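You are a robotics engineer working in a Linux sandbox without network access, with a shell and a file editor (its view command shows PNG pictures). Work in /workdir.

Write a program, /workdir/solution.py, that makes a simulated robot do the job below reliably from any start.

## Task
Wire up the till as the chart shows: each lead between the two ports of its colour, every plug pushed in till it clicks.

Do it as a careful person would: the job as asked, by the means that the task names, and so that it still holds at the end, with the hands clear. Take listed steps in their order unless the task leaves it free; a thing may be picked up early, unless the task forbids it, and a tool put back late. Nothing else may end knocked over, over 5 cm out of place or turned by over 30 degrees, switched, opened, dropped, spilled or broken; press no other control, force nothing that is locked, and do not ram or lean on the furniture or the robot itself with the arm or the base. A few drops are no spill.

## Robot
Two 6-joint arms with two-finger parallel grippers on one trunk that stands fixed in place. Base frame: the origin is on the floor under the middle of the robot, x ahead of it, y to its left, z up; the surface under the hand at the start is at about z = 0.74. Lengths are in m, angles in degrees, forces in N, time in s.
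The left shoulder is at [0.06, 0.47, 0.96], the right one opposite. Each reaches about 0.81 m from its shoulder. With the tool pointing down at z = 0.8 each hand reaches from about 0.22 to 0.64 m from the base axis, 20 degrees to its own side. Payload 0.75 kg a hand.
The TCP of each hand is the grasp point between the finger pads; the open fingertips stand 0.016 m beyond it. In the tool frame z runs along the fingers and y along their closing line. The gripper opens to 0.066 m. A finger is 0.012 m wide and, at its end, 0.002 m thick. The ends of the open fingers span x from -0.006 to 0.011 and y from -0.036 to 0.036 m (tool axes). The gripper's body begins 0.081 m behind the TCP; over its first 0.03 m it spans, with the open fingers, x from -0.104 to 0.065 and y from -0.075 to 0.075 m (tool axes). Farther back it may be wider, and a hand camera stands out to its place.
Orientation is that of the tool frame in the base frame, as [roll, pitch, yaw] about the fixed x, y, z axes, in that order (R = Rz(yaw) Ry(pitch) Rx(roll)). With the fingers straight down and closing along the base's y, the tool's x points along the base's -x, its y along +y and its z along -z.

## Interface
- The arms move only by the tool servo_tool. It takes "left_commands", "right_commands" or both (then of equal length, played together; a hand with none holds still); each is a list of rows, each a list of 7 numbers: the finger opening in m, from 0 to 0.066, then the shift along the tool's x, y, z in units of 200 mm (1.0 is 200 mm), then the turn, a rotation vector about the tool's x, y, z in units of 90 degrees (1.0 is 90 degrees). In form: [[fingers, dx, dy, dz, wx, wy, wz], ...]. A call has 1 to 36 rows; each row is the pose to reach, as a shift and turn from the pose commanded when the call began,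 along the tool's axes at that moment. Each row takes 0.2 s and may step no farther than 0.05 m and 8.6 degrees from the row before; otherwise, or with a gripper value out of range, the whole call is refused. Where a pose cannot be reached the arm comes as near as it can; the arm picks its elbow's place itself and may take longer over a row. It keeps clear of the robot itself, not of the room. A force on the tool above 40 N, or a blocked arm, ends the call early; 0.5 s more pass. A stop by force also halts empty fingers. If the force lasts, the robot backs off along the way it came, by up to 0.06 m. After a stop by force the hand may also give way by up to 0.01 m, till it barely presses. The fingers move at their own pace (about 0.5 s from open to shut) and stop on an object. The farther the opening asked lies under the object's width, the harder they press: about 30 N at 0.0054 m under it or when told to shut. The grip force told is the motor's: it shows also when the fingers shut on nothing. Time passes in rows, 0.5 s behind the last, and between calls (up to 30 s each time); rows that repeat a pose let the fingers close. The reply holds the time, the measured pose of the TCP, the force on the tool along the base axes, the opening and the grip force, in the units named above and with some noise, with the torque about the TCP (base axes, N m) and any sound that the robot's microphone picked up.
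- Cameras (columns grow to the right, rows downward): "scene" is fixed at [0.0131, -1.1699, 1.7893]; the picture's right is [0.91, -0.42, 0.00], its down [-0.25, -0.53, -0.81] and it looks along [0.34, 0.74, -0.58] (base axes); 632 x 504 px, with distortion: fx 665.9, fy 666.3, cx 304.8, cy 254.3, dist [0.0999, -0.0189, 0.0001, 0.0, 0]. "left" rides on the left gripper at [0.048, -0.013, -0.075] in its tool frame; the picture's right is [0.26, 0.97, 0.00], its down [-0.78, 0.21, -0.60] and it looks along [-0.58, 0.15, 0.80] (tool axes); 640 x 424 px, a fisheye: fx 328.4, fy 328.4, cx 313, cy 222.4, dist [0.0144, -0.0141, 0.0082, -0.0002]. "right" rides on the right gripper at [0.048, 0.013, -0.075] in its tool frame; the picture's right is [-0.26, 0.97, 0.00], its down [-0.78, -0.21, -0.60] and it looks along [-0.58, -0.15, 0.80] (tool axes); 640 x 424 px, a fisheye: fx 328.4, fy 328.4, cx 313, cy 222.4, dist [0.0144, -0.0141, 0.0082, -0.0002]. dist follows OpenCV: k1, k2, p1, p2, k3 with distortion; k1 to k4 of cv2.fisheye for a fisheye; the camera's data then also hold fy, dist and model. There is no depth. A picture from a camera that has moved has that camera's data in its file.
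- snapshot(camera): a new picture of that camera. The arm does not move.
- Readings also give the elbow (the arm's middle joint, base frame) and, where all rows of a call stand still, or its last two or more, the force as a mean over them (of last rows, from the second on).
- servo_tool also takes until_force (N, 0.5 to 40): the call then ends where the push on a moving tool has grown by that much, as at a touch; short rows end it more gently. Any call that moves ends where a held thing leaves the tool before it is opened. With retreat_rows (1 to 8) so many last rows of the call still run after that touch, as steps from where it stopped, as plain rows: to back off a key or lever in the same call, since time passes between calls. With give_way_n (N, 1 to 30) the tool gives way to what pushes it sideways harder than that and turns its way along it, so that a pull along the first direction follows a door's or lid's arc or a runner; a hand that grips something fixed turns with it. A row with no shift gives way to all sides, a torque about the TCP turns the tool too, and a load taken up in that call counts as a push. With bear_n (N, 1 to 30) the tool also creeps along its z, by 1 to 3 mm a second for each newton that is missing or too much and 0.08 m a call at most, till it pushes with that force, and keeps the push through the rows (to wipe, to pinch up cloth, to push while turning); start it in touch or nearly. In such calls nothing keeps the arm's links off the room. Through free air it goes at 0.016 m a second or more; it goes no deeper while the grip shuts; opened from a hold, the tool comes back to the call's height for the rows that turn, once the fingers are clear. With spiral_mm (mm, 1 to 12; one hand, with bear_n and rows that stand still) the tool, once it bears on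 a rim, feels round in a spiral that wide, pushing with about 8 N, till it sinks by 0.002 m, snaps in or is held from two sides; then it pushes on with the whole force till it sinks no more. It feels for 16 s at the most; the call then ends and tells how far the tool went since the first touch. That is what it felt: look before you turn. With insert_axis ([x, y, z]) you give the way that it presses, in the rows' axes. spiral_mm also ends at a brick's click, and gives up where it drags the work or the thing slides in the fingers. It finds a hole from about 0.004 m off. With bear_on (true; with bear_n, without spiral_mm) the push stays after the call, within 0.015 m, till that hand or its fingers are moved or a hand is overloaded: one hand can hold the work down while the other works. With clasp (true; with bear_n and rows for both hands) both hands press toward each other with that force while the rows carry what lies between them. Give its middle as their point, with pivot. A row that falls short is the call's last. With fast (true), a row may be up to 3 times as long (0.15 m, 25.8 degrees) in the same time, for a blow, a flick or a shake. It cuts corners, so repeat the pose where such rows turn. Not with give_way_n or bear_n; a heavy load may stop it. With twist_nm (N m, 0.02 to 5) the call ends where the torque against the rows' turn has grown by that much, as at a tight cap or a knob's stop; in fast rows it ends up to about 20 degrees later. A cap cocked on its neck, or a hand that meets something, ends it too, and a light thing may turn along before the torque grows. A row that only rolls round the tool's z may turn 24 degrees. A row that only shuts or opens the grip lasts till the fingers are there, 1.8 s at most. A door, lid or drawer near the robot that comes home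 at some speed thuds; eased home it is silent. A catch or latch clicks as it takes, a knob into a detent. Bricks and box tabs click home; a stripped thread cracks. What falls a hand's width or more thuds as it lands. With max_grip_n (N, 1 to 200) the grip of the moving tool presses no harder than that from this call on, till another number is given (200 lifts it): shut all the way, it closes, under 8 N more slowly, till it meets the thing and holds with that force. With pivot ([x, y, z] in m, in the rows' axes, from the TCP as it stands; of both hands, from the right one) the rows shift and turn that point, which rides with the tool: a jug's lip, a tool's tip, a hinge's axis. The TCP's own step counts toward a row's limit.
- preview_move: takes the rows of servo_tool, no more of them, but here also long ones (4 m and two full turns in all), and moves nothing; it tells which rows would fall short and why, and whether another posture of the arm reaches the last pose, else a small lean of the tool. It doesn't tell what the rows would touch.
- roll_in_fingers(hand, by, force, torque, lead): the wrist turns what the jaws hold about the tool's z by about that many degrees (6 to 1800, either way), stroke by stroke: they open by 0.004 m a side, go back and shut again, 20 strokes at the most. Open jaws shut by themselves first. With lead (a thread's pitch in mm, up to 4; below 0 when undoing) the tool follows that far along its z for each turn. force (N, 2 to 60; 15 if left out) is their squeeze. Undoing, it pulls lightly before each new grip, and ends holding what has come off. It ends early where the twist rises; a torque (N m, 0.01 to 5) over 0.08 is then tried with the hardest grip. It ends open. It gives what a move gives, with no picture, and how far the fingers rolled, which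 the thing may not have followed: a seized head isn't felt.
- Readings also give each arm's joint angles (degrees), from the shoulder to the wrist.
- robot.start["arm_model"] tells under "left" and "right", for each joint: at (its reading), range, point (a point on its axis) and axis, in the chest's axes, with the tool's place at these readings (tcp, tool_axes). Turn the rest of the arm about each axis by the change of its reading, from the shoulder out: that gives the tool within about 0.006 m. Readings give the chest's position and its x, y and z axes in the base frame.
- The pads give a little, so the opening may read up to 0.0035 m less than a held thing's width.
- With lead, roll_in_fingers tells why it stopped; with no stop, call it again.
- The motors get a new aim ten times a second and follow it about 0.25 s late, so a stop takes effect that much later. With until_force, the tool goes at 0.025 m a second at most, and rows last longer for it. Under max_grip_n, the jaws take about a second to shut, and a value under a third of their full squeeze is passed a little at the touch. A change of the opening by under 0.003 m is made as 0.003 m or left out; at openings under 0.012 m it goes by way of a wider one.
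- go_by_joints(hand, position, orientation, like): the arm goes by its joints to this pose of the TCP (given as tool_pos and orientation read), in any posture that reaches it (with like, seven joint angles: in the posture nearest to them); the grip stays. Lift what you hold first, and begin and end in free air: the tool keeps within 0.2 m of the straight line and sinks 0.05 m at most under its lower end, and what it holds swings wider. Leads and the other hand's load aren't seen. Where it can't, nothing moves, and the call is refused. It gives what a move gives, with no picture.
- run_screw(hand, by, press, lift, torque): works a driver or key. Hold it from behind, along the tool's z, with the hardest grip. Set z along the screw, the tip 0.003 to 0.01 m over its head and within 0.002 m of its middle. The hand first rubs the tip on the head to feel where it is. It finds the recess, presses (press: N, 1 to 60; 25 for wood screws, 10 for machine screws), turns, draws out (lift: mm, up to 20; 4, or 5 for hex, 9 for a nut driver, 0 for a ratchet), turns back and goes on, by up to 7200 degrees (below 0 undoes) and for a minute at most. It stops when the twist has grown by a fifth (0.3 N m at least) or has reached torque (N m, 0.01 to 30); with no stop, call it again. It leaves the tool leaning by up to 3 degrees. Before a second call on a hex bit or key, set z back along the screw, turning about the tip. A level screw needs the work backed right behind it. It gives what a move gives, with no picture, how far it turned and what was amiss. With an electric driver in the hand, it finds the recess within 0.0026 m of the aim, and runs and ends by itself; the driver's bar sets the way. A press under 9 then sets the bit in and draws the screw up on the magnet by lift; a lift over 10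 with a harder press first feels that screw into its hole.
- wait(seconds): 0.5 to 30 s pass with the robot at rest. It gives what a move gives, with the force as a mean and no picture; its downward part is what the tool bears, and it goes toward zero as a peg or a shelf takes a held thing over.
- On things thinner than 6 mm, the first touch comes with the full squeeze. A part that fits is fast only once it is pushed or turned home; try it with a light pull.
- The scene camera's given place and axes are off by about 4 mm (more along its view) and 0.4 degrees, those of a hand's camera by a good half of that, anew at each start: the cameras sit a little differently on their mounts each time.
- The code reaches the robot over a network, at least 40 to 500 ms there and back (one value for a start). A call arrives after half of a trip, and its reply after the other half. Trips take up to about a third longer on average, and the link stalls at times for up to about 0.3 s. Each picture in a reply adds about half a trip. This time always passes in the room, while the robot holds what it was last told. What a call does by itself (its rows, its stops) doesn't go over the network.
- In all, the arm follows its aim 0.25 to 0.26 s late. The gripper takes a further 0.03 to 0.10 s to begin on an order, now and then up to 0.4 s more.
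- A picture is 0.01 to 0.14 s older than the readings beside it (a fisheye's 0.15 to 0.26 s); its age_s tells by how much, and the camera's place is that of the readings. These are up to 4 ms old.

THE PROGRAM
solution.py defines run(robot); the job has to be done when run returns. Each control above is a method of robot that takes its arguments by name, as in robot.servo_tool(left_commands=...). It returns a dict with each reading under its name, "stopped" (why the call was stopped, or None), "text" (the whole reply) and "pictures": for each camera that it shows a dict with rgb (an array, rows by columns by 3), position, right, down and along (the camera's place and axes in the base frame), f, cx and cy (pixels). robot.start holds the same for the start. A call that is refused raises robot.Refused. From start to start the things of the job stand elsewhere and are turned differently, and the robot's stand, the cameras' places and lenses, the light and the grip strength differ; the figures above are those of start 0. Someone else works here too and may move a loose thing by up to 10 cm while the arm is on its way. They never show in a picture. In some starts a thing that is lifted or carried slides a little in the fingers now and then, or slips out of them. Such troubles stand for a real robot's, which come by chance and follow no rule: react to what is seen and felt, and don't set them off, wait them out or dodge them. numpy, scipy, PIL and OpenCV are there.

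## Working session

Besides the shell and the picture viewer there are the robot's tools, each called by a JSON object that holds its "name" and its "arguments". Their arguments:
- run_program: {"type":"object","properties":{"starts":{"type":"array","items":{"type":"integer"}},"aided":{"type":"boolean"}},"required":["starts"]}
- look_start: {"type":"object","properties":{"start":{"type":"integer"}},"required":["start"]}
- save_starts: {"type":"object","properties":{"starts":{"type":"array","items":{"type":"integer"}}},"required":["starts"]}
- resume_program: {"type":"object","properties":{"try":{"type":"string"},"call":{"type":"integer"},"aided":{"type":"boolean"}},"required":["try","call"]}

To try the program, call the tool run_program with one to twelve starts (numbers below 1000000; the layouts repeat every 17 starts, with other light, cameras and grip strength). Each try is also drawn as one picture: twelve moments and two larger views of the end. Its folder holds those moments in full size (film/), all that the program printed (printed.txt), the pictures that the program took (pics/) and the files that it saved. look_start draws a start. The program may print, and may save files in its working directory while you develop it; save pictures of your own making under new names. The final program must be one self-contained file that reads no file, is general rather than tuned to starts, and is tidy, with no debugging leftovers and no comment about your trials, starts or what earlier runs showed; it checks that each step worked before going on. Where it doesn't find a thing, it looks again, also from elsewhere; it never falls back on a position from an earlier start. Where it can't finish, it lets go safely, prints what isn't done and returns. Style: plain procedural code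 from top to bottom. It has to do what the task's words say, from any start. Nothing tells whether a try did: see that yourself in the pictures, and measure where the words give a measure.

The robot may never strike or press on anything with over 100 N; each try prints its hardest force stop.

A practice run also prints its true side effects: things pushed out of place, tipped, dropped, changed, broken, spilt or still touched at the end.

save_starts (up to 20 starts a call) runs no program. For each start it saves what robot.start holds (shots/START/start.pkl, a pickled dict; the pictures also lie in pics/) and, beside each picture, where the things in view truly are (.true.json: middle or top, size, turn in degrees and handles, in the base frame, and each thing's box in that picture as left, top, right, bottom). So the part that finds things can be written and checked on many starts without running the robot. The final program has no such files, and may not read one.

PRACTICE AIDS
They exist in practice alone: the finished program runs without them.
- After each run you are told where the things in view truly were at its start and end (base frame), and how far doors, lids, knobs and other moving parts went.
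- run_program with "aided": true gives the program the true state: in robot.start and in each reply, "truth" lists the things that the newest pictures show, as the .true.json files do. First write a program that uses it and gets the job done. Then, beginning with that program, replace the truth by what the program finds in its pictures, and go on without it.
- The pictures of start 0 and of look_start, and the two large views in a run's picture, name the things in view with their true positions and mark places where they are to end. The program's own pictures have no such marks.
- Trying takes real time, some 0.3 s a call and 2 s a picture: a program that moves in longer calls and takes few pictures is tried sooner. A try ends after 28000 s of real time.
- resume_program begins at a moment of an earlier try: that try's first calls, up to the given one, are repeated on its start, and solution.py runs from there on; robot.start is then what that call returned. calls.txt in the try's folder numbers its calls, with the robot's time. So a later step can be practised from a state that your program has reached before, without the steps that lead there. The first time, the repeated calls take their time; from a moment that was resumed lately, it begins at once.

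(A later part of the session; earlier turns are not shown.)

{"name": "run_program", "arguments": {"starts": [323,324,325,326,327,328,329,330,331,332,333,334]}}

```text
start 323: the program ran to its end; ended at 2017 s after 672 calls; force stops 0; side effects: none; picture: runs/088_start323/film.png
truly, at the start (base frame, m): yellow lead middle [0.451, 0.235, 0.743]; yellow plug middle [0.405, 0.1, 0.746], turned 164.0 degrees; yellow plug middle [0.451, 0.087, 0.746], turned 164.0 degrees; red lead middle [0.376, 0.342, 0.743]; red plug middle [0.338, 0.202, 0.746], turned 174.0 degrees; red plug middle [0.386, 0.197, 0.746], turned 174.0 degrees; blue lead middle [0.28, -0.233, 0.743]; blue plug middle [0.259, -0.089, 0.746], turned -1.0 degrees; blue plug middle [0.307, -0.09, 0.746], turned -1.0 degrees; green lead middle [0.364, -0.125, 0.743]; green plug middle [0.276, -0.01, 0.746], turned 26.0 degrees; green plug middle [0.319, 0.011, 0.746], turned 26.0 degrees; till computer middle [0.619, -0.083, 0.868], turned -90.0 degrees; receipt printer middle [0.582, 0.152, 0.807], turned -90.0 degrees; counter scale middle [0.572, -0.368, 0.788], turned -115.0 degrees
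truly, at the end (base frame, m): yellow lead middle [0.451, 0.309, 0.759]; yellow plug middle [0.551, 0.223, 0.785], turned -91.0 degrees; yellow plug middle [0.48, 0.298, 0.785], turned -88.0 degrees; red lead middle [0.401, 0.055, 0.761]; red plug middle [0.502, -0.084, 0.784], turned -91.0 degrees; red plug middle [0.55, 0.172, 0.784], turned -88.0 degrees; blue lead middle [0.39, 0.066, 0.757]; blue plug middle [0.549, 0.123, 0.784], turned -91.0 degrees; blue plug middle [0.502, -0.013, 0.784], turned -93.0 degrees; green lead middle [0.384, -0.24, 0.759]; green plug middle [0.503, -0.156, 0.784], turned -85.0 degrees; green plug middle [0.491, -0.268, 0.785], turned -116.0 degrees; counter scale middle [0.572, -0.368, 0.788], turned -115.0 degrees; cash drawer middle [0.638, 0.382, 0.785], turned -91.0 degrees
Trying again: the green plug is not where it was.
Trying again: the fingers did not shut on the blue lead alone.

start 324: the program ran to its end; ended at 884 s after 380 calls; force stops 0; side effects: none; picture: runs/088_start324/film.png
truly, at the start (base frame, m): yellow lead middle [0.332, 0.072, 0.743]; yellow plug middle [0.35, -0.076, 0.746], turned -160.0 degrees; yellow plug middle [0.394, -0.057, 0.746], turned -171.0 degrees; red lead middle [0.314, 0.183, 0.745]; red plug middle [0.271, 0.036, 0.747], turned 168.0 degrees; red plug middle [0.322, 0.048, 0.746], turned 171.0 degrees; blue lead middle [0.246, -0.268, 0.743]; blue plug middle [0.233, -0.124, 0.746], turned -5.0 degrees; blue plug middle [0.281, -0.128, 0.746], turned -5.0 degrees; green lead middle [0.406, -0.349, 0.743]; green plug middle [0.412, -0.204, 0.746], turned -12.0 degrees; green plug middle [0.459, -0.214, 0.746], turned -12.0 degrees; till computer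 middle [0.602, -0.231, 0.868], turned -88.0 degrees; counter scale middle [0.59, -0.486, 0.788], turned -91.0 degrees; receipt printer middle [0.58, -0.01, 0.807], turned -90.0 degrees; cash drawer middle [0.594, 0.224, 0.785], turned -85.0 degrees
truly, at the end (base frame, m): yellow lead middle [0.333, 0.039, 0.761]; yellow plug middle [0.476, 0.042, 0.785], turned -90.0 degrees; yellow plug middle [0.446, 0.126, 0.785], turned -83.0 degrees; red lead middle [0.353, -0.105, 0.761]; red plug middle [0.487, -0.235, 0.785], turned -88.0 degrees; red plug middle [0.474, -0.008, 0.785], turned -90.0 degrees; blue lead middle [0.378, -0.176, 0.76]; blue plug middle [0.472, -0.059, 0.784], turned -86.0 degrees; blue plug middle [0.483, -0.164, 0.785], turned -91.0 degrees; green lead middle [0.343, -0.356, 0.759]; green plug middle [0.488, -0.306, 0.784], turned -87.0 degrees; green plug middle [0.473, -0.429, 0.784], turned -93.0 degrees; counter scale middle [0.59, -0.486, 0.788], turned -91.0 degrees
Trying again: the green plug is not where it was.
Trying again: the blue plug is not where it was.
Trying again: the red plug is not where it was.

start 325: the program ran to its end; ended at 2259 s after 1007 calls; force stops 1, the hardest at 40 N; side effects: none; picture: runs/088_start325/film.png
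truly, at the start (base frame, m): yellow lead middle [0.303, 0.096, 0.743]; yellow plug middle [0.338, -0.047, 0.746], turned -157.0 degrees; yellow plug middle [0.382, -0.028, 0.746], turned -157.0 degrees; red lead middle [0.325, 0.211, 0.744]; red plug middle [0.223, 0.107, 0.747], turned 145.0 degrees; red plug middle [0.263, 0.079, 0.748], turned 142.0 degrees; blue lead middle [0.324, -0.271, 0.745]; blue plug middle [0.211, -0.171, 0.747], turned 42.0 degrees; blue plug middle [0.248, -0.16, 0.749], turned 156.0 degrees; green lead middle [0.28, -0.256, 0.743]; green plug middle [0.346, -0.127, 0.746], turned -37.0 degrees; green plug middle [0.393, -0.162, 0.746], turned -39.0 degrees; till computer middle [0.54, -0.14, 0.868], turned -90.0 degrees; receipt printer middle [0.512, 0.083, 0.807], turned -95.0 degrees; counter scale middle [0.504, -0.384, 0.788], turned -92.0 degrees; cash drawer middle [0.544, 0.342, 0.785], turned -79.0 degrees
truly, at the end (base frame, m): yellow lead middle [0.333, 0.105, 0.763]; yellow plug middle [0.438, 0.132, 0.785], turned -89.0 degrees; yellow plug middle [0.408, 0.227, 0.785], turned -76.0 degrees; red lead middle [0.322, 0.021, 0.77]; red plug middle [0.436, 0.083, 0.784], turned -91.0 degrees; red plug middle [0.418, -0.115, 0.785], turned -98.0 degrees; blue lead middle [0.272, 0.026, 0.749]; blue plug middle [0.434, 0.034, 0.784], turned -94.0 degrees; blue plug middle [0.308, -0.051, 0.751], turned -31.0 degrees; green lead middle [0.275, -0.25, 0.76]; green plug middle [0.389, -0.325, 0.785], turned -93.0 degrees; green plug middle [0.41, -0.186, 0.784], turned -93.0 degrees; counter scale middle [0.504, -0.384, 0.788], turned -92.0 degrees; cash drawer middle [0.544, 0.342, 0.785], turned -79.0 degrees
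The push was cut short: the right arm was held up.
Trying again: the fingers did not shut on the blue lead alone.
Trying again: the blue port of the till is not where it was.
Trying again: the left hand cannot take the blue plug well.
Trying again: the left arm was held up.
Trying again: the fingers did not shut on the blue lead alone.
Trying again: the blue plug is not where it was.
Trying again: the blue plug is not where it was.
Trying again: the right hand cannot take the blue plug well.
Trying again: the fingers did not shut on the blue lead alone.
Trying again: the fingers did not shut on the blue lead alone.
Trying again: the blue plug is not where it was.
Trying again: the fingers did not shut on the blue lead alone.
Not done: the blue port of the till has no plug.

start 326: the program ran to its end; ended at 980 s after 396 calls; force stops 0; side effects: none; picture: runs/088_start326/film.png
truly, at the start (base frame, m): yellow lead middle [0.423, 0.2, 0.743]; yellow plug middle [0.371, 0.068, 0.746], turned 158.0 degrees; yellow plug middle [0.416, 0.05, 0.746], turned 158.0 degrees; red lead middle [0.299, 0.12, 0.743]; red plug middle [0.28, -0.024, 0.746], turned -178.0 degrees; red plug middle [0.328, -0.022, 0.746], turned -178.0 degrees; blue lead middle [0.264, -0.337, 0.743]; blue plug middle [0.281, -0.194, 0.746], turned -16.0 degrees; blue plug middle [0.327, -0.207, 0.746], turned -16.0 degrees; green lead middle [0.377, -0.237, 0.743]; green plug middle [0.304, -0.111, 0.746], turned 18.0 degrees; green plug middle [0.35, -0.096, 0.746], turned 18.0 degrees; till computer middle [0.599, -0.146, 0.868], turned -88.0 degrees; receipt printer middle [0.562, 0.084, 0.807], turned -90.0 degrees
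truly, at the end (base frame, m): yellow lead middle [0.314, 0.159, 0.76]; yellow plug middle [0.458, 0.135, 0.785], turned -92.0 degrees; yellow plug middle [0.447, 0.233, 0.785], turned -86.0 degrees; red lead middle [0.341, -0.041, 0.759]; red plug middle [0.483, -0.149, 0.784], turned -89.0 degrees; red plug middle [0.457, 0.084, 0.784], turned -89.0 degrees; blue lead middle [0.331, -0.04, 0.76]; blue plug middle [0.455, 0.035, 0.785], turned -90.0 degrees; blue plug middle [0.481, -0.079, 0.784], turned -90.0 degrees; green lead middle [0.386, -0.327, 0.761]; green plug middle [0.484, -0.221, 0.784], turned -83.0 degrees; green plug middle [0.508, -0.334, 0.785], turned -93.0 degrees; cash drawer middle [0.6, 0.324, 0.785], turned -88.0 degrees; counter scale middle [0.622, -0.393, 0.788], turned -92.0 degrees
Trying again: the yellow plug is not where it was.
Trying again: the blue plug is not where it was.

start 327: the program ran to its end; ended at 1117 s after 427 calls; force stops 0; side effects: none; picture: runs/088_start327/film.png
truly, at the start (base frame, m): yellow lead middle [0.493, 0.112, 0.743]; yellow plug middle [0.402, -0.003, 0.746], turned 151.0 degrees; yellow plug middle [0.444, -0.026, 0.746], turned 151.0 degrees; red lead middle [0.31, 0.146, 0.743]; red plug middle [0.236, 0.022, 0.746], turned 159.0 degrees; red plug middle [0.28, 0.004, 0.746], turned 159.0 degrees; blue lead middle [0.371, -0.224, 0.743]; blue plug middle [0.304, -0.099, 0.746], turned 15.0 degrees; blue plug middle [0.348, -0.079, 0.746], turned 25.0 degrees; green lead middle [0.422, -0.349, 0.744]; green plug middle [0.409, -0.21, 0.749], turned -1.0 degrees; green plug middle [0.431, -0.204, 0.746], turned 3.0 degrees; till computer middle [0.608,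 -0.189, 0.868], turned -89.0 degrees; receipt printer middle [0.626, 0.045, 0.807], turned -91.0 degrees; cash drawer middle [0.638, 0.286, 0.785], turned -82.0 degrees
truly, at the end (base frame, m): yellow lead middle [0.492, 0.146, 0.755]; yellow plug middle [0.524, 0.097, 0.785], turned -89.0 degrees; yellow plug middle [0.495, 0.179, 0.786], turned -80.0 degrees; red lead middle [0.467, -0.007, 0.76]; red plug middle [0.521, 0.048, 0.785], turned -92.0 degrees; red plug middle [0.492, -0.189, 0.785], turned -92.0 degrees; blue lead middle [0.368, -0.049, 0.758]; blue plug middle [0.52, -0.003, 0.784], turned -90.0 degrees; blue plug middle [0.49, -0.12, 0.784], turned -90.0 degrees; green lead middle [0.386, -0.364, 0.758]; green plug middle [0.492, -0.262, 0.785], turned -85.0 degrees; green plug middle [0.503, -0.375, 0.784], turned -94.0 degrees; counter scale middle [0.615, -0.441, 0.788], turned -95.0 degrees
Trying again: the red plug is not where it was.
Trying again: the fingers did not shut on the red lead alone.
Trying again: the blue plug is not where it was.

start 328: the program ran to its end; ended at 1433 s after 474 calls; force stops 0; side effects: none; picture: runs/088_start328/film.png
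truly, at the start (base frame, m): yellow lead middle [0.535, 0.137, 0.743]; yellow plug middle [0.457, 0.013, 0.746], turned 157.0 degrees; yellow plug middle [0.501, -0.006, 0.746], turned 157.0 degrees; red lead middle [0.39, 0.244, 0.743]; red plug middle [0.307, 0.126, 0.746], turned 154.0 degrees; red plug middle [0.35, 0.105, 0.746], turned 154.0 degrees; blue lead middle [0.299, -0.19, 0.743]; blue plug middle [0.271, -0.048, 0.746], turned 1.0 degrees; blue plug middle [0.319, -0.047, 0.746], turned 1.0 degrees; green lead middle [0.456, -0.304, 0.743]; green plug middle [0.403, -0.169, 0.746], turned 12.0 degrees; green plug middle [0.45, -0.159, 0.746], turned 12.0 degrees; till computer middle [0.618, -0.191, 0.868], turned -94.0 degrees; receipt printer middle [0.63, 0.04, 0.808], turned -90.0 degrees; counter scale middle [0.612, -0.446, 0.788], turned -89.0 degrees
truly, at the end (base frame, m): yellow lead middle [0.522, 0.182, 0.755]; yellow plug middle [0.532, 0.083, 0.785], turned -83.0 degrees; yellow plug middle [0.571, 0.187, 0.786], turned -82.0 degrees; red lead middle [0.429, -0.088, 0.76]; red plug middle [0.502, -0.184, 0.785], turned -93.0 degrees; red plug middle [0.536, 0.034, 0.784], turned -84.0 degrees; blue lead middle [0.409, -0.111, 0.76]; blue plug middle [0.54, -0.017, 0.785], turned -82.0 degrees; blue plug middle [0.506, -0.114, 0.784], turned -93.0 degrees; green lead middle [0.359, -0.32, 0.76]; green plug middle [0.496, -0.254, 0.784], turned -90.0 degrees; green plug middle [0.495, -0.392, 0.785], turned -92.0 degrees; counter scale middle [0.612, -0.446, 0.788], turned -89.0 degrees
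Trying again: the green plug is not where it was.
Trying again: the blue plug is not where it was.
Trying again: the fingers did not shut on the blue lead alone.
Trying again: the blue plug is not where it was.

start 329: the program ran to its end; ended at 1039 s after 482 calls; force stops 0; side effects: none; picture: runs/088_start329/film.png
truly, at the start (base frame, m): yellow lead middle [0.475, 0.273, 0.743]; yellow plug middle [0.433, 0.132, 0.746], turned 173.0 degrees; yellow plug middle [0.48, 0.126, 0.746], turned 173.0 degrees; red lead middle [0.274, 0.239, 0.743]; red plug middle [0.303, 0.097, 0.746], turned -159.0 degrees; red plug middle [0.348, 0.114, 0.746], turned -159.0 degrees; blue lead middle [0.386, -0.149, 0.744]; blue plug middle [0.449, -0.019, 0.746], turned -35.0 degrees; blue plug middle [0.489, -0.047, 0.746], turned -35.0 degrees; green lead middle [0.427, -0.162, 0.744]; green plug middle [0.33, -0.055, 0.747], turned 34.0 degrees; green plug middle [0.366, -0.03, 0.747], turned 33.0 degrees; till computer middle [0.645, -0.144, 0.868], turned -91.0 degrees; receipt printer middle [0.619, 0.083, 0.807], turned -93.0 degrees
truly, at the end (base frame, m): yellow lead middle [0.398, 0.21, 0.759]; yellow plug middle [0.518, 0.14, 0.785], turned -95.0 degrees; yellow plug middle [0.552, 0.236, 0.785], turned -79.0 degrees; red lead middle [0.391, -0.028, 0.76]; red plug middle [0.528, -0.142, 0.785], turned -92.0 degrees; red plug middle [0.513, 0.089, 0.784], turned -92.0 degrees; blue lead middle [0.409, -0.086, 0.763]; blue plug middle [0.511, 0.039, 0.785], turned -91.0 degrees; blue plug middle [0.53, -0.074, 0.785], turned -87.0 degrees; green lead middle [0.423, -0.24, 0.773]; green plug middle [0.527, -0.214, 0.785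], turned -86.0 degrees; green plug middle [0.523, -0.346, 0.785], turned -99.0 degrees; counter scale middle [0.635, -0.412, 0.788], turned -94.0 degrees
Trying again: the blue plug is not where it was.
Trying again: the fingers did not shut on the red lead alone.

start 330: the program ran to its end; ended at 907 s after 372 calls; force stops 0; side effects: none; picture: runs/088_start330/film.png
truly, at the start (base frame, m): yellow lead middle [0.348, 0.148, 0.743]; yellow plug middle [0.341, 0.002, 0.746], turned -173.0 degrees; yellow plug middle [0.389, 0.007, 0.746], turned -173.0 degrees; red lead middle [0.239, 0.197, 0.743]; red plug middle [0.235, 0.052, 0.746], turned -172.0 degrees; red plug middle [0.283, 0.059, 0.746], turned -172.0 degrees; blue lead middle [0.252, -0.198, 0.743]; blue plug middle [0.239, -0.054, 0.746], turned -4.0 degrees; blue plug middle [0.287, -0.057, 0.746], turned -4.0 degrees; green lead middle [0.364, -0.21, 0.743]; green plug middle [0.341, -0.067, 0.746], turned 0.0 degrees; green plug middle [0.389, -0.067, 0.746], turned 0.0 degrees; receipt printer middle [0.555, 0.077, 0.807], turned -90.0 degrees; till computer middle [0.592, -0.145, 0.868], turned -87.0 degrees
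truly, at the end (base frame, m): yellow lead middle [0.33, 0.196, 0.758]; yellow plug middle [0.458, 0.13, 0.785], turned -92.0 degrees; yellow plug middle [0.479, 0.225, 0.785], turned -87.0 degrees; red lead middle [0.381, -0.104, 0.766]; red plug middle [0.475, -0.152, 0.784], turned -85.0 degrees; red plug middle [0.455, 0.079, 0.785], turned -89.0 degrees; blue lead middle [0.325, -0.042, 0.759]; blue plug middle [0.452, 0.03, 0.784], turned -91.0 degrees; blue plug middle [0.473, -0.08, 0.784], turned -88.0 degrees; green lead middle [0.366, -0.239, 0.765]; green plug middle [0.478, -0.222, 0.784], turned -83.0 degrees; green plug middle [0.47, -0.35, 0.785], turned -97.0 degrees; counter scale middle [0.584, -0.413, 0.788], turned -93.0 degrees; cash drawer middle [0.631, 0.316, 0.785], turned -88.0 degrees
Trying again: the red plug is not where it was.
Trying again: the blue plug is not where it was.

start 331: the program ran to its end; ended at 1005 s after 411 calls; force stops 0; side effects: none; picture: runs/088_start331/film.png
truly, at the start (base frame, m): yellow lead middle [0.45, 0.121, 0.743]; yellow plug middle [0.372, -0.003, 0.746], turned 157.0 degrees; yellow plug middle [0.416, -0.022, 0.746], turned 157.0 degrees; red lead middle [0.346, 0.17, 0.743]; red plug middle [0.275, 0.044, 0.746], turned 160.0 degrees; red plug middle [0.32, 0.027, 0.746], turned 160.0 degrees; blue lead middle [0.323, -0.256, 0.743]; blue plug middle [0.262, -0.125, 0.746], turned 15.0 degrees; blue plug middle [0.309, -0.112, 0.746], turned 15.0 degrees; green lead middle [0.448, -0.27, 0.743]; green plug middle [0.387, -0.139, 0.746], turned 15.0 degrees; green plug middle [0.433, -0.126, 0.746], turned 15.0 degrees; till computer middle [0.579, -0.139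, 0.868], turned -93.0 degrees; receipt printer middle [0.616, 0.09, 0.807], turned -87.0 degrees; counter scale middle [0.595, -0.41, 0.788], turned -99.0 degrees; cash drawer middle [0.656, 0.323, 0.785], turned -89.0 degrees
truly, at the end (base frame, m): yellow lead middle [0.369, 0.184, 0.76]; yellow plug middle [0.518, 0.141, 0.785], turned -89.0 degrees; yellow plug middle [0.501, 0.233, 0.785], turned -86.0 degrees; red lead middle [0.363, -0.004, 0.759]; red plug middle [0.464, -0.132, 0.785], turned -94.0 degrees; red plug middle [0.519, 0.09, 0.785], turned -87.0 degrees; blue lead middle [0.357, 0.001, 0.759]; blue plug middle [0.519, 0.041, 0.785], turned -89.0 degrees; blue plug middle [0.468, -0.062, 0.784], turned -94.0 degrees; green lead middle [0.344, -0.282, 0.76]; green plug middle [0.459, -0.203, 0.784], turned -91.0 degrees; green plug middle [0.489, -0.335, 0.785], turned -104.0 degrees; counter scale middle [0.595, -0.41, 0.788], turned -99.0 degrees; cash drawer middle [0.656, 0.323, 0.785], turned -89.0 degrees
Trying again: the yellow plug is not where it was.

start 332: the program ran to its end; ended at 1088 s after 428 calls; force stops 1, the hardest at 40 N; side effects: none; picture: runs/088_start332/film.png
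truly, at the start (base frame, m): yellow lead middle [0.433, 0.141, 0.743]; yellow plug middle [0.352, 0.024, 0.746], turned 148.0 degrees; yellow plug middle [0.393, -0.002, 0.746], turned 148.0 degrees; red lead middle [0.352, 0.27, 0.743]; red plug middle [0.275, 0.147, 0.746], turned 157.0 degrees; red plug middle [0.32, 0.129, 0.746], turned 158.0 degrees; blue lead middle [0.24, -0.208, 0.743]; blue plug middle [0.231, -0.063, 0.746], turned -6.0 degrees; blue plug middle [0.279, -0.068, 0.746], turned -6.0 degrees; green lead middle [0.372, -0.312, 0.743]; green plug middle [0.386, -0.168, 0.746], turned -15.0 degrees; green plug middle [0.432, -0.181, 0.746], turned -15.0 degrees; till computer middle [0.596, -0.135, 0.868], turned -87.0 degrees; receipt printer middle [0.58, 0.09, 0.807], turned -90.0 degrees; counter scale middle [0.61, -0.399, 0.788], turned -96.0 degrees; cash drawer middle [0.63, 0.334, 0.785], turned -87.0 degrees
truly, at the end (base frame, m): yellow lead middle [0.409, 0.261, 0.757]; yellow plug middle [0.482, 0.134, 0.785], turned -90.0 degrees; yellow plug middle [0.479, 0.24, 0.785], turned -85.0 degrees; red lead middle [0.351, -0.031, 0.762]; red plug middle [0.481, -0.142, 0.785], turned -87.0 degrees; red plug middle [0.483, 0.083, 0.785], turned -87.0 degrees; blue lead middle [0.35, -0.024, 0.758]; blue plug middle [0.476, -0.071, 0.785], turned -89.0 degrees; blue plug middle [0.486, 0.033, 0.785], turned -87.0 degrees; green lead middle [0.354, -0.28, 0.759]; green plug middle [0.484, -0.212, 0.785], turned -85.0 degrees; green plug middle [0.5, -0.333, 0.784], turned -96.0 degrees; counter scale middle [0.61, -0.399, 0.788], turned -96.0 degrees; cash drawer middle [0.63, 0.334, 0.785], turned -87.0 degrees
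The push was cut short: the right arm was held up.
Trying again: the left arm was held up.
Trying again: the red plug is not where it was.
Trying again: the fingers did not shut on the red lead alone.

start 333: the program ran to its end; ended at 1194 s after 444 calls; force stops 0; side effects: none; picture: runs/088_start333/film.png
truly, at the start (base frame, m): yellow lead middle [0.491, 0.022, 0.743]; yellow plug middle [0.399, -0.093, 0.746], turned 151.0 degrees; yellow plug middle [0.441, -0.116, 0.746], turned 151.0 degrees; red lead middle [0.383, 0.089, 0.743]; red plug middle [0.287, -0.019, 0.746], turned 148.0 degrees; red plug middle [0.327, -0.044, 0.746], turned 148.0 degrees; blue lead middle [0.24, -0.425, 0.743]; blue plug middle [0.275, -0.283, 0.746], turned -28.0 degrees; blue plug middle [0.32, -0.305, 0.746], turned -23.0 degrees; green lead middle [0.239, -0.331, 0.756]; green plug middle [0.276, -0.189, 0.75], turned -31.0 degrees; green plug middle [0.34, -0.23, 0.75], turned -40.0 degrees; till computer middle [0.59, -0.29, 0.868], turned -90.0 degrees; receipt printer middle [0.606, -0.07, 0.807], turned -93.0 degrees; counter scale middle [0.599, -0.562, 0.788], turned -97.0 degrees; cash drawer middle [0.62, 0.208, 0.785], turned -77.0 degrees
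truly, at the end (base frame, m): yellow lead middle [0.487, 0.067, 0.754]; yellow plug middle [0.504, -0.017, 0.785], turned -90.0 degrees; yellow plug middle [0.489, 0.088, 0.786], turned -77.0 degrees; red lead middle [0.446, -0.159, 0.775]; red plug middle [0.474, -0.29, 0.785], turned -90.0 degrees; red plug middle [0.501, -0.065, 0.785], turned -141.0 degrees; blue lead middle [0.347, -0.162, 0.759]; blue plug middle [0.498, -0.116, 0.785], turned -91.0 degrees; blue plug middle [0.474, -0.219, 0.784], turned -91.0 degrees; green lead middle [0.344, -0.431, 0.761]; green plug middle [0.473, -0.36, 0.786], turned -89.0 degrees; green plug middle [0.49, -0.493, 0.785], turned -98.0 degrees; counter scale middle [0.599, -0.562, 0.788], turned -97.0 degrees; till computer middle [0.59, -0.29, 0.868], turned -90.0 degrees
Trying again: the fingers did not shut on the blue lead alone.
Trying again: the red plug is not where it was.
Trying again: the green plug is not where it was.

start 334: the program ran to its end; ended at 1211 s after 449 calls; force stops 4, the hardest at 40 N; side effects: none; picture: runs/088_start334/film.png
truly, at the start (base frame, m): yellow lead middle [0.489, 0.236, 0.743]; yellow plug middle [0.429, 0.107, 0.746], turned 155.0 degrees; yellow plug middle [0.472, 0.087, 0.746], turned 155.0 degrees; red lead middle [0.362, 0.315, 0.743]; red plug middle [0.284, 0.193, 0.746], turned 157.0 degrees; red plug middle [0.328, 0.174, 0.746], turned 157.0 degrees; blue lead middle [0.322, -0.252, 0.745]; blue plug middle [0.296, -0.099, 0.746], turned 2.0 degrees; blue plug middle [0.331, -0.12, 0.746], turned 7.0 degrees; green lead middle [0.356, -0.257, 0.743]; green plug middle [0.398, -0.113, 0.746], turned -22.0 degrees; green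 plug middle [0.436, -0.144, 0.746], turned -16.0 degrees; till computer middle [0.602, -0.087, 0.868], turned -90.0 degrees; receipt printer middle [0.63, 0.14, 0.807], turned -90.0 degrees; cash drawer middle [0.655, 0.403, 0.785], turned -75.0 degrees; counter scale middle [0.621, -0.339, 0.788], turned -84.0 degrees
truly, at the end (base frame, m): yellow lead middle [0.415, 0.159, 0.761]; yellow plug middle [0.54, 0.186, 0.785], turned -86.0 degrees; yellow plug middle [0.527, 0.274, 0.785], turned -71.0 degrees; red lead middle [0.388, 0.048, 0.758]; red plug middle [0.485, -0.086, 0.786], turned -90.0 degrees; red plug middle [0.54, 0.136, 0.785], turned -88.0 degrees; blue lead middle [0.419, -0.045, 0.764]; blue plug middle [0.542, 0.085, 0.784], turned -83.0 degrees; blue plug middle [0.486, -0.017, 0.785], turned -87.0 degrees; green lead middle [0.399, -0.152, 0.761]; green plug middle [0.485, -0.155, 0.785], turned -94.0 degrees; green plug middle [0.499, -0.295, 0.785], turned -89.0 degrees; counter scale middle [0.621, -0.339, 0.788], turned -84.0 degrees; cash drawer middle [0.654, 0.4, 0.785], turned -74.0 degrees
Trying again: the yellow plug is not where it was.
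Trying again: the blue plug is not where it was.
Trying again: the blue plug is not where it was.
Trying again: the left arm was held up.
Trying again: the fingers did not shut on the red lead alone.
Trying again: the right arm was held up.
Trying again: the right arm was held up.
Trying again: the right arm was held up.
```

```bash
cd /workdir && cmp solution.py out/solution_088.py && cmp solution.py runs/088_start323/solution.py && echo same && ls -ld --time-style=full-iso runs/088* && ls runs/088_start323 runs/088_start323/film && ls runs/088_start323/pics | wc -l && head -5 runs/088_start323/calls.txt && grep -v -E "s (servo_tool|snapshot)$" runs/088_start33[24]/calls.txt runs/088_start325/calls.txt | head -20; cat runs/088_start323/pics/$(ls runs/088_start323/pics | grep json | sed -n 20p)
```

```text
same
drwxr-xr-x 4 agent agent 4096 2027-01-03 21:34:03.987207215 +0000 runs/088_start323
drwxr-xr-x 4 agent agent 4096 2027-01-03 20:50:51.099097851 +0000 runs/088_start324
drwxr-xr-x 4 agent agent 4096 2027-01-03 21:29:40.731196111 +0000 runs/088_start325
drwxr-xr-x 4 agent agent 4096 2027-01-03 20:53:03.283103426 +0000 runs/088_start326
drwxr-xr-x 4 agent agent 4096 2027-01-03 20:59:10.275118906 +0000 runs/088_start327
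drwxr-xr-x 4 agent agent 4096 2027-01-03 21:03:47.227130587 +0000 runs/088_start328
drwxr-xr-x 4 agent agent 4096 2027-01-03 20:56:07.167111182 +0000 runs/088_start329
drwxr-xr-x 4 agent agent 4096 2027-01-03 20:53:08.191103633 +0000 runs/088_start330
drwxr-xr-x 4 agent agent 4096 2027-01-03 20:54:10.523106263 +0000 runs/088_start331
drwxr-xr-x 4 agent agent 4096 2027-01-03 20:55:34.335109798 +0000 runs/088_start332
drwxr-xr-x 4 agent agent 4096 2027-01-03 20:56:16.599111580 +0000 runs/088_start333
drwxr-xr-x 4 agent agent 4096 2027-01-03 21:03:49.083130665 +0000 runs/088_start334
runs/088_start323:
calls.txt
film
film.png
pics
printed.txt
solution.py

runs/088_start323/film:
00_0s.png
01_43s.png
02_133s.png
03_197s.png
04_289s.png
05_467s.png
06_660s.png
07_1021s.png
08_1206s.png
09_1412s.png
10_1738s.png
11_2017s.png
242
1 5.3 s servo_tool
2 8.0 s servo_tool
3 8.1 s snapshot
4 11.7 s servo_tool
5 11.9 s snapshot
{"position": [0.3864, 0.2069, 0.803], "right": [0.9905, -0.0914, -0.1029], "down": [0.039, -0.5308, 0.8467], "along": [-0.132, -0.8426, -0.5221], "f": 328.4, "cx": 313.0, "cy": 222.4, "fy": 328.4, "dist": [0.0144, -0.0141, 0.0082, -0.0002], "model": "fisheye", "age_s": 0.166}
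```

View /workdir/runs/088_start323/film.png

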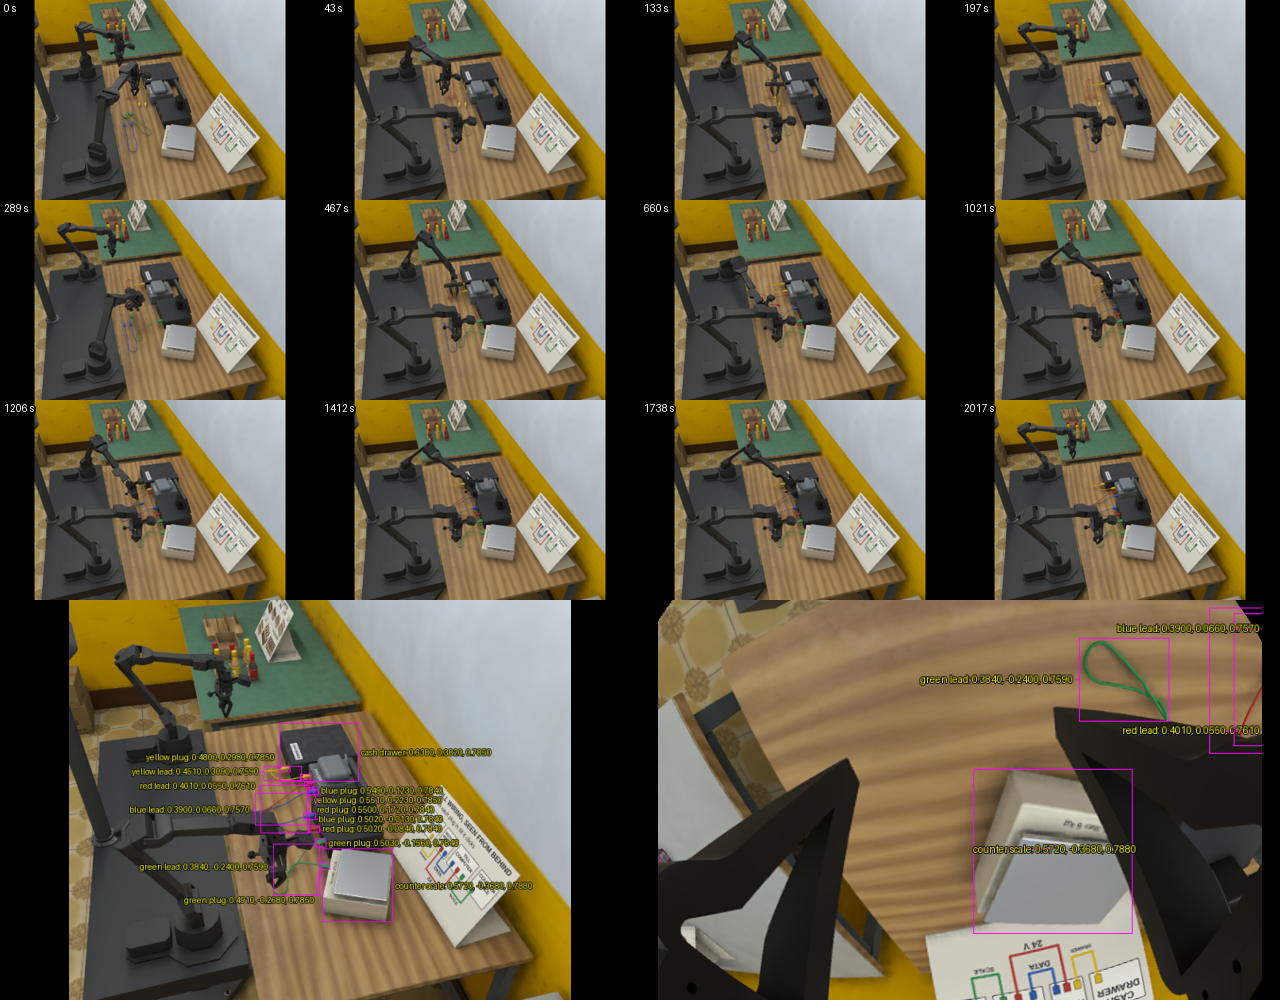

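View /workdir/runs/088_start325/film.png

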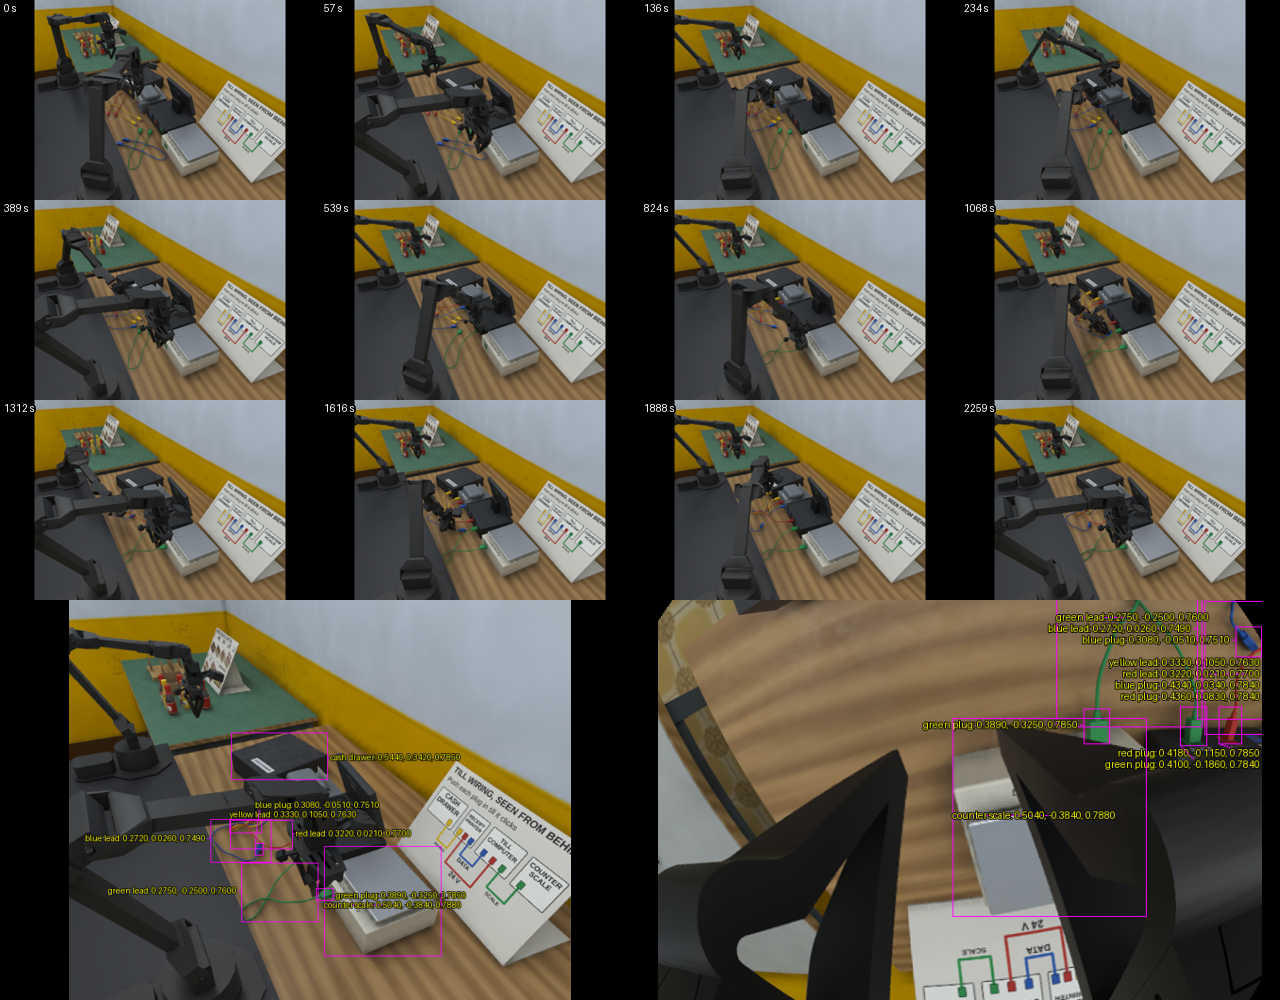

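{"name": "save_starts", "arguments": {"starts": [323,325,332,334]}}

```text
shots/323: start.pkl, pics/000_scene.true.json, pics/000_right.true.json, pics/000_left.true.json
shots/325: start.pkl, pics/000_scene.true.json, pics/000_right.true.json, pics/000_left.true.json
shots/332: start.pkl, pics/000_scene.true.json, pics/000_right.true.json, pics/000_left.true.json
shots/334: start.pkl, pics/000_scene.true.json, pics/000_right.true.json, pics/000_left.true.json
```

```bash
cd /workdir && cp -r src src_bak_088 && ls runs/088_start323/pics | grep png | tr '\n' ' ' && python - <<'EOF'
import re
L=[l.split() for l in open('/workdir/runs/088_start323/calls.txt')]
t0=0;out=[]
for n,t,_,k in L:
    t=float(t); out.append(f"\n[{n} {t:.0f}s]S" if k=='snapshot' else f"{t-t0:.1f}"); t0=t
print(' '.join(out))
EOF
```

```text
000_left.png 000_right.png 000_scene.png 004_right.png 007_right.png 009_right.png 012_right.png 015_right.png 017_right.png 022_left.png 024_left.png 027_left.png 030_left.png 033_left.png 035_left.png 038_left.png 040_left.png 045_left.png 047_left.png 060_left.png 063_left.png 067_left.png 069_left.png 094_left.png 098_right.png 100_right.png 105_right.png 107_right.png 111_right.png 113_right.png 136_right.png 139_right.png 141_right.png 143_right.png 147_right.png 149_right.png 153_right.png 155_right.png 175_right.png 178_left.png 182_left.png 188_left.png 190_left.png 194_left.png 196_left.png 220_left.png 223_left.png 225_left.png 232_left.png 234_left.png 238_left.png 240_left.png 262_left.png 265_right.png 267_right.png 271_right.png 274_right.png 277_right.png 279_right.png 300_right.png 304_left.png 306_left.png 313_left.png 315_left.png 330_left.png 333_right.png 335_right.png 339_right.png 341_right.png 345_right.png 347_right.png 366_right.png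 369_left.png 371_left.png 376_left.png 378_left.png 390_left.png 392_left.png 395_left.png 397_left.png 437_left.png 440_left.png 442_left.png 482_left.png 485_left.png 494_left.png 496_left.png 505_left.png 507_left.png 509_left.png 515_left.png 517_left.png 520_left.png 522_left.png 565_left.png 585_left.png 588_left.png 590_left.png 604_left.png 606_left.png 609_left.png 611_left.png 651_left.png 654_left.png 656_left.png 663_left.png 665_left.png 667_left.png 673_left.png 675_left.png 679_left.png 681_left.png 714_left.png 716_left.png 718_left.png 720_left.png 722_left.png 725_right.png 727_right.png 729_right.png 731_right.png 5.3 2.7 
[3 8s]S 3.6 
[5 12s]S 3.6 
[7 16s]S 7.4 
[9 23s]S 5.0 
[11 28s]S 3.7 
[13 32s]S 4.8 5.9 
[16 43s]S 2.8 
[18 46s]S 3.7 
[20 50s]S 7.4 
[22 57s]S 5.0 
[24 63s]S 3.8 
[26 67s]S 36.5 
[28 103s]S 2.7 
[30 106s]S 3.3 1.3 2.0 
[34 113s]S 1.8 
[36 115s]S 2.8 1.8 1.3 1.1 1.8 1.9 1.3 1.2 1.1 1.9 
[47 131s]S 1.8 
[49 133s]S 9.1 1.7 
[52 144s]S 1.6 
[54 146s]S 1.4 1.3 1.3 1.2 1.3 1.3 1.3 1.3 1.3 1.2 1.3 1.3 1.3 7.4 7.5 7.5 1.1 1.0 1.9 1.9 
[75 191s]S 5.8 6.1 
[78 203s]S 2.2 
[80 206s]S 2.3 1.3 1.9 
[84 211s]S 1.8 
[86 213s]S 7.6 1.6 
[89 223s]S 1.6 
[91 224s]S 1.4 1.3 1.2 1.3 1.3 1.2 1.3 1.3 1.2 1.3 7.5 7.4 7.5 7.5 7.5 1.1 1.1 1.8 1.9 
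[111 281s]S 8.1 
[113 289s]S 3.2 
[115 292s]S 2.4 
[117 295s]S 2.3 1.2 1.9 
[121 300s]S 1.8 
[123 302s]S 8.0 1.6 
[126 312s]S 1.6 
[128 314s]S 1.4 1.3 1.3 1.2 1.3 1.3 1.2 1.3 1.3 1.2 7.5 7.5 7.5 1.0 1.1 1.9 1.9 
[146 355s]S 5.8 6.5 
[149 368s]S 3.8 1.6 
[152 373s]S 3.0 1.3 1.2 1.3 1.9 
[158 382s]S 1.8 
[160 384s]S 8.0 1.6 
[163 394s]S 1.8 
[165 396s]S 1.4 1.3 1.3 1.2 1.3 1.3 1.2 1.3 1.3 1.3 1.2 1.3 1.2 7.7 7.5 7.5 7.5 1.0 1.1 1.9 1.9 
[187 449s]S 9.4 1.1 
[190 459s]S 2.4 
[192 462s]S 2.4 1.3 1.2 1.1 1.9 
[198 470s]S 1.8 
[200 472s]S 8.7 1.1 1.8 
[204 484s]S 2.6 
[206 486s]S 2.2 1.2 1.3 1.3 1.3 1.3 1.2 1.3 1.3 1.2 1.5 1.3 7.7 7.4 7.5 1.1 1.0 1.9 1.9 
[226 532s]S 7.0 5.7 
[229 544s]S 2.2 
[231 547s]S 2.4 1.2 1.9 
[235 552s]S 1.7 
[237 554s]S 8.1 1.7 
[240 564s]S 1.6 
[242 566s]S 1.4 1.3 1.3 1.2 1.3 1.3 1.2 1.3 1.3 1.3 1.2 1.3 7.5 7.4 7.5 1.1 1.0 1.9 1.9 
[262 610s]S 8.2 7.9 
[265 626s]S 2.1 
[267 628s]S 2.3 1.3 1.3 1.2 1.1 1.9 
[274 638s]S 1.8 
[276 640s]S 3.9 2.0 1.3 1.1 2.2 2.5 1.2 1.3 1.3 1.8 1.3 1.9 1.9 
[290 663s]S 8.2 7.3 
[293 679s]S 2.6 
[295 682s]S 2.5 1.2 1.9 
[299 688s]S 2.0 
[301 690s]S 5.2 1.9 
[304 697s]S 2.5 
[306 700s]S 2.3 1.2 1.3 1.3 1.3 1.2 1.3 1.3 1.2 1.3 1.3 7.4 7.5 1.1 1.1 1.8 1.9 
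[324 736s]S 7.3 7.7 
[327 751s]S 1.9 
[329 753s]S 2.4 1.3 1.0 1.9 
[334 760s]S 1.8 
[336 762s]S 2.6 1.9 1.3 1.0 1.7 2.1 1.3 1.3 1.3 1.8 
[347 778s]S 1.8 
[349 780s]S 4.3 1.6 
[352 786s]S 1.8 
[354 788s]S 1.4 1.3 1.3 1.2 1.3 1.3 1.2 1.3 1.3 1.2 7.8 7.5 7.4 7.5 7.5 7.5 7.5 7.4 7.5 7.5 7.5 7.0 7.1 7.1 7.1 7.1 7.0 7.1 7.1 7.1 7.0 1.1 7.9 7.9 6.7 
[390 978s]S 2.0 1.7 
[393 982s]S 1.8 
[395 984s]S 1.4 1.3 1.3 1.2 1.3 1.3 1.3 1.2 1.3 1.3 1.2 7.7 7.5 7.4 7.5 7.5 7.4 7.5 7.6 7.5 7.4 7.5 7.1 7.0 7.1 7.1 7.1 7.0 7.1 7.1 7.1 7.1 1.0 8.0 7.9 6.6 
[432 1175s]S 2.2 1.7 
[435 1179s]S 1.8 1.9 1.3 1.0 2.3 2.1 1.3 1.8 
[444 1193s]S 1.8 
[446 1195s]S 2.1 1.9 1.2 1.3 1.0 1.9 1.9 
[454 1206s]S 2.9 
[456 1209s]S 2.8 
[458 1212s]S 2.3 1.3 1.2 1.1 1.9 
[464 1220s]S 1.8 
[466 1222s]S 1.9 1.7 
[469 1226s]S 1.8 
[471 1228s]S 1.4 1.3 1.2 1.3 1.3 1.3 1.2 1.3 1.3 1.2 1.3 1.3 7.7 7.4 7.5 7.5 7.4 7.5 7.5 7.6 7.5 7.5 7.4 7.5 7.5 7.0 7.1 7.1 7.0 7.1 7.1 7.1 7.1 7.0 7.1 1.1 7.9 7.8 6.7 
[511 1435s]S 1.5 7.6 7.5 7.7 7.0 7.1 7.1 7.1 7.0 7.1 7.1 7.0 7.1 7.1 1.0 7.9 7.9 6.7 
[530 1554s]S 2.0 1.7 
[533 1558s]S 3.1 
[535 1561s]S 6.3 1.8 1.3 1.3 1.2 1.1 1.9 1.9 1.2 1.3 1.2 1.9 
[548 1584s]S 1.9 
[550 1586s]S 1.7 1.7 
[553 1589s]S 1.9 
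[555 1591s]S 1.5 1.2 1.3 1.3 1.2 1.3 1.3 1.3 1.2 1.3 1.2 7.7 7.5 7.4 7.5 7.5 7.4 7.5 7.5 7.5 7.5 7.4 7.5 7.1 7.0 7.1 7.1 7.1 7.0 7.1 7.1 7.2 7.0 1.1 7.9 7.9 6.6 
[593 1790s]S 2.4 1.6 
[596 1794s]S 2.5 
[598 1796s]S 3.6 1.9 1.3 1.0 1.7 1.9 
[605 1808s]S 4.1 
[607 1812s]S 2.4 
[609 1815s]S 2.2 1.3 1.2 1.1 1.9 
[615 1823s]S 1.8 
[617 1825s]S 3.3 1.6 
[620 1830s]S 1.8 
[622 1832s]S 1.4 1.2 1.3 1.2 1.3 1.3 1.2 1.3 1.3 1.2 1.3 7.6 7.5 7.5 7.5 7.4 7.5 7.5 7.5 7.5 7.5 7.5 7.1 7.1 7.0 7.3 7.1 1.1 1.0 1.7 1.9 
[654 1970s]S 6.3 
[656 1976s]S 4.0 
[658 1980s]S 2.7 
[660 1983s]S 3.0 
[662 1986s]S 6.5 6.5 
[665 2000s]S 3.2 
[667 2003s]S 3.3 
[669 2006s]S 4.2 
[671 2011s]S 5.7
```

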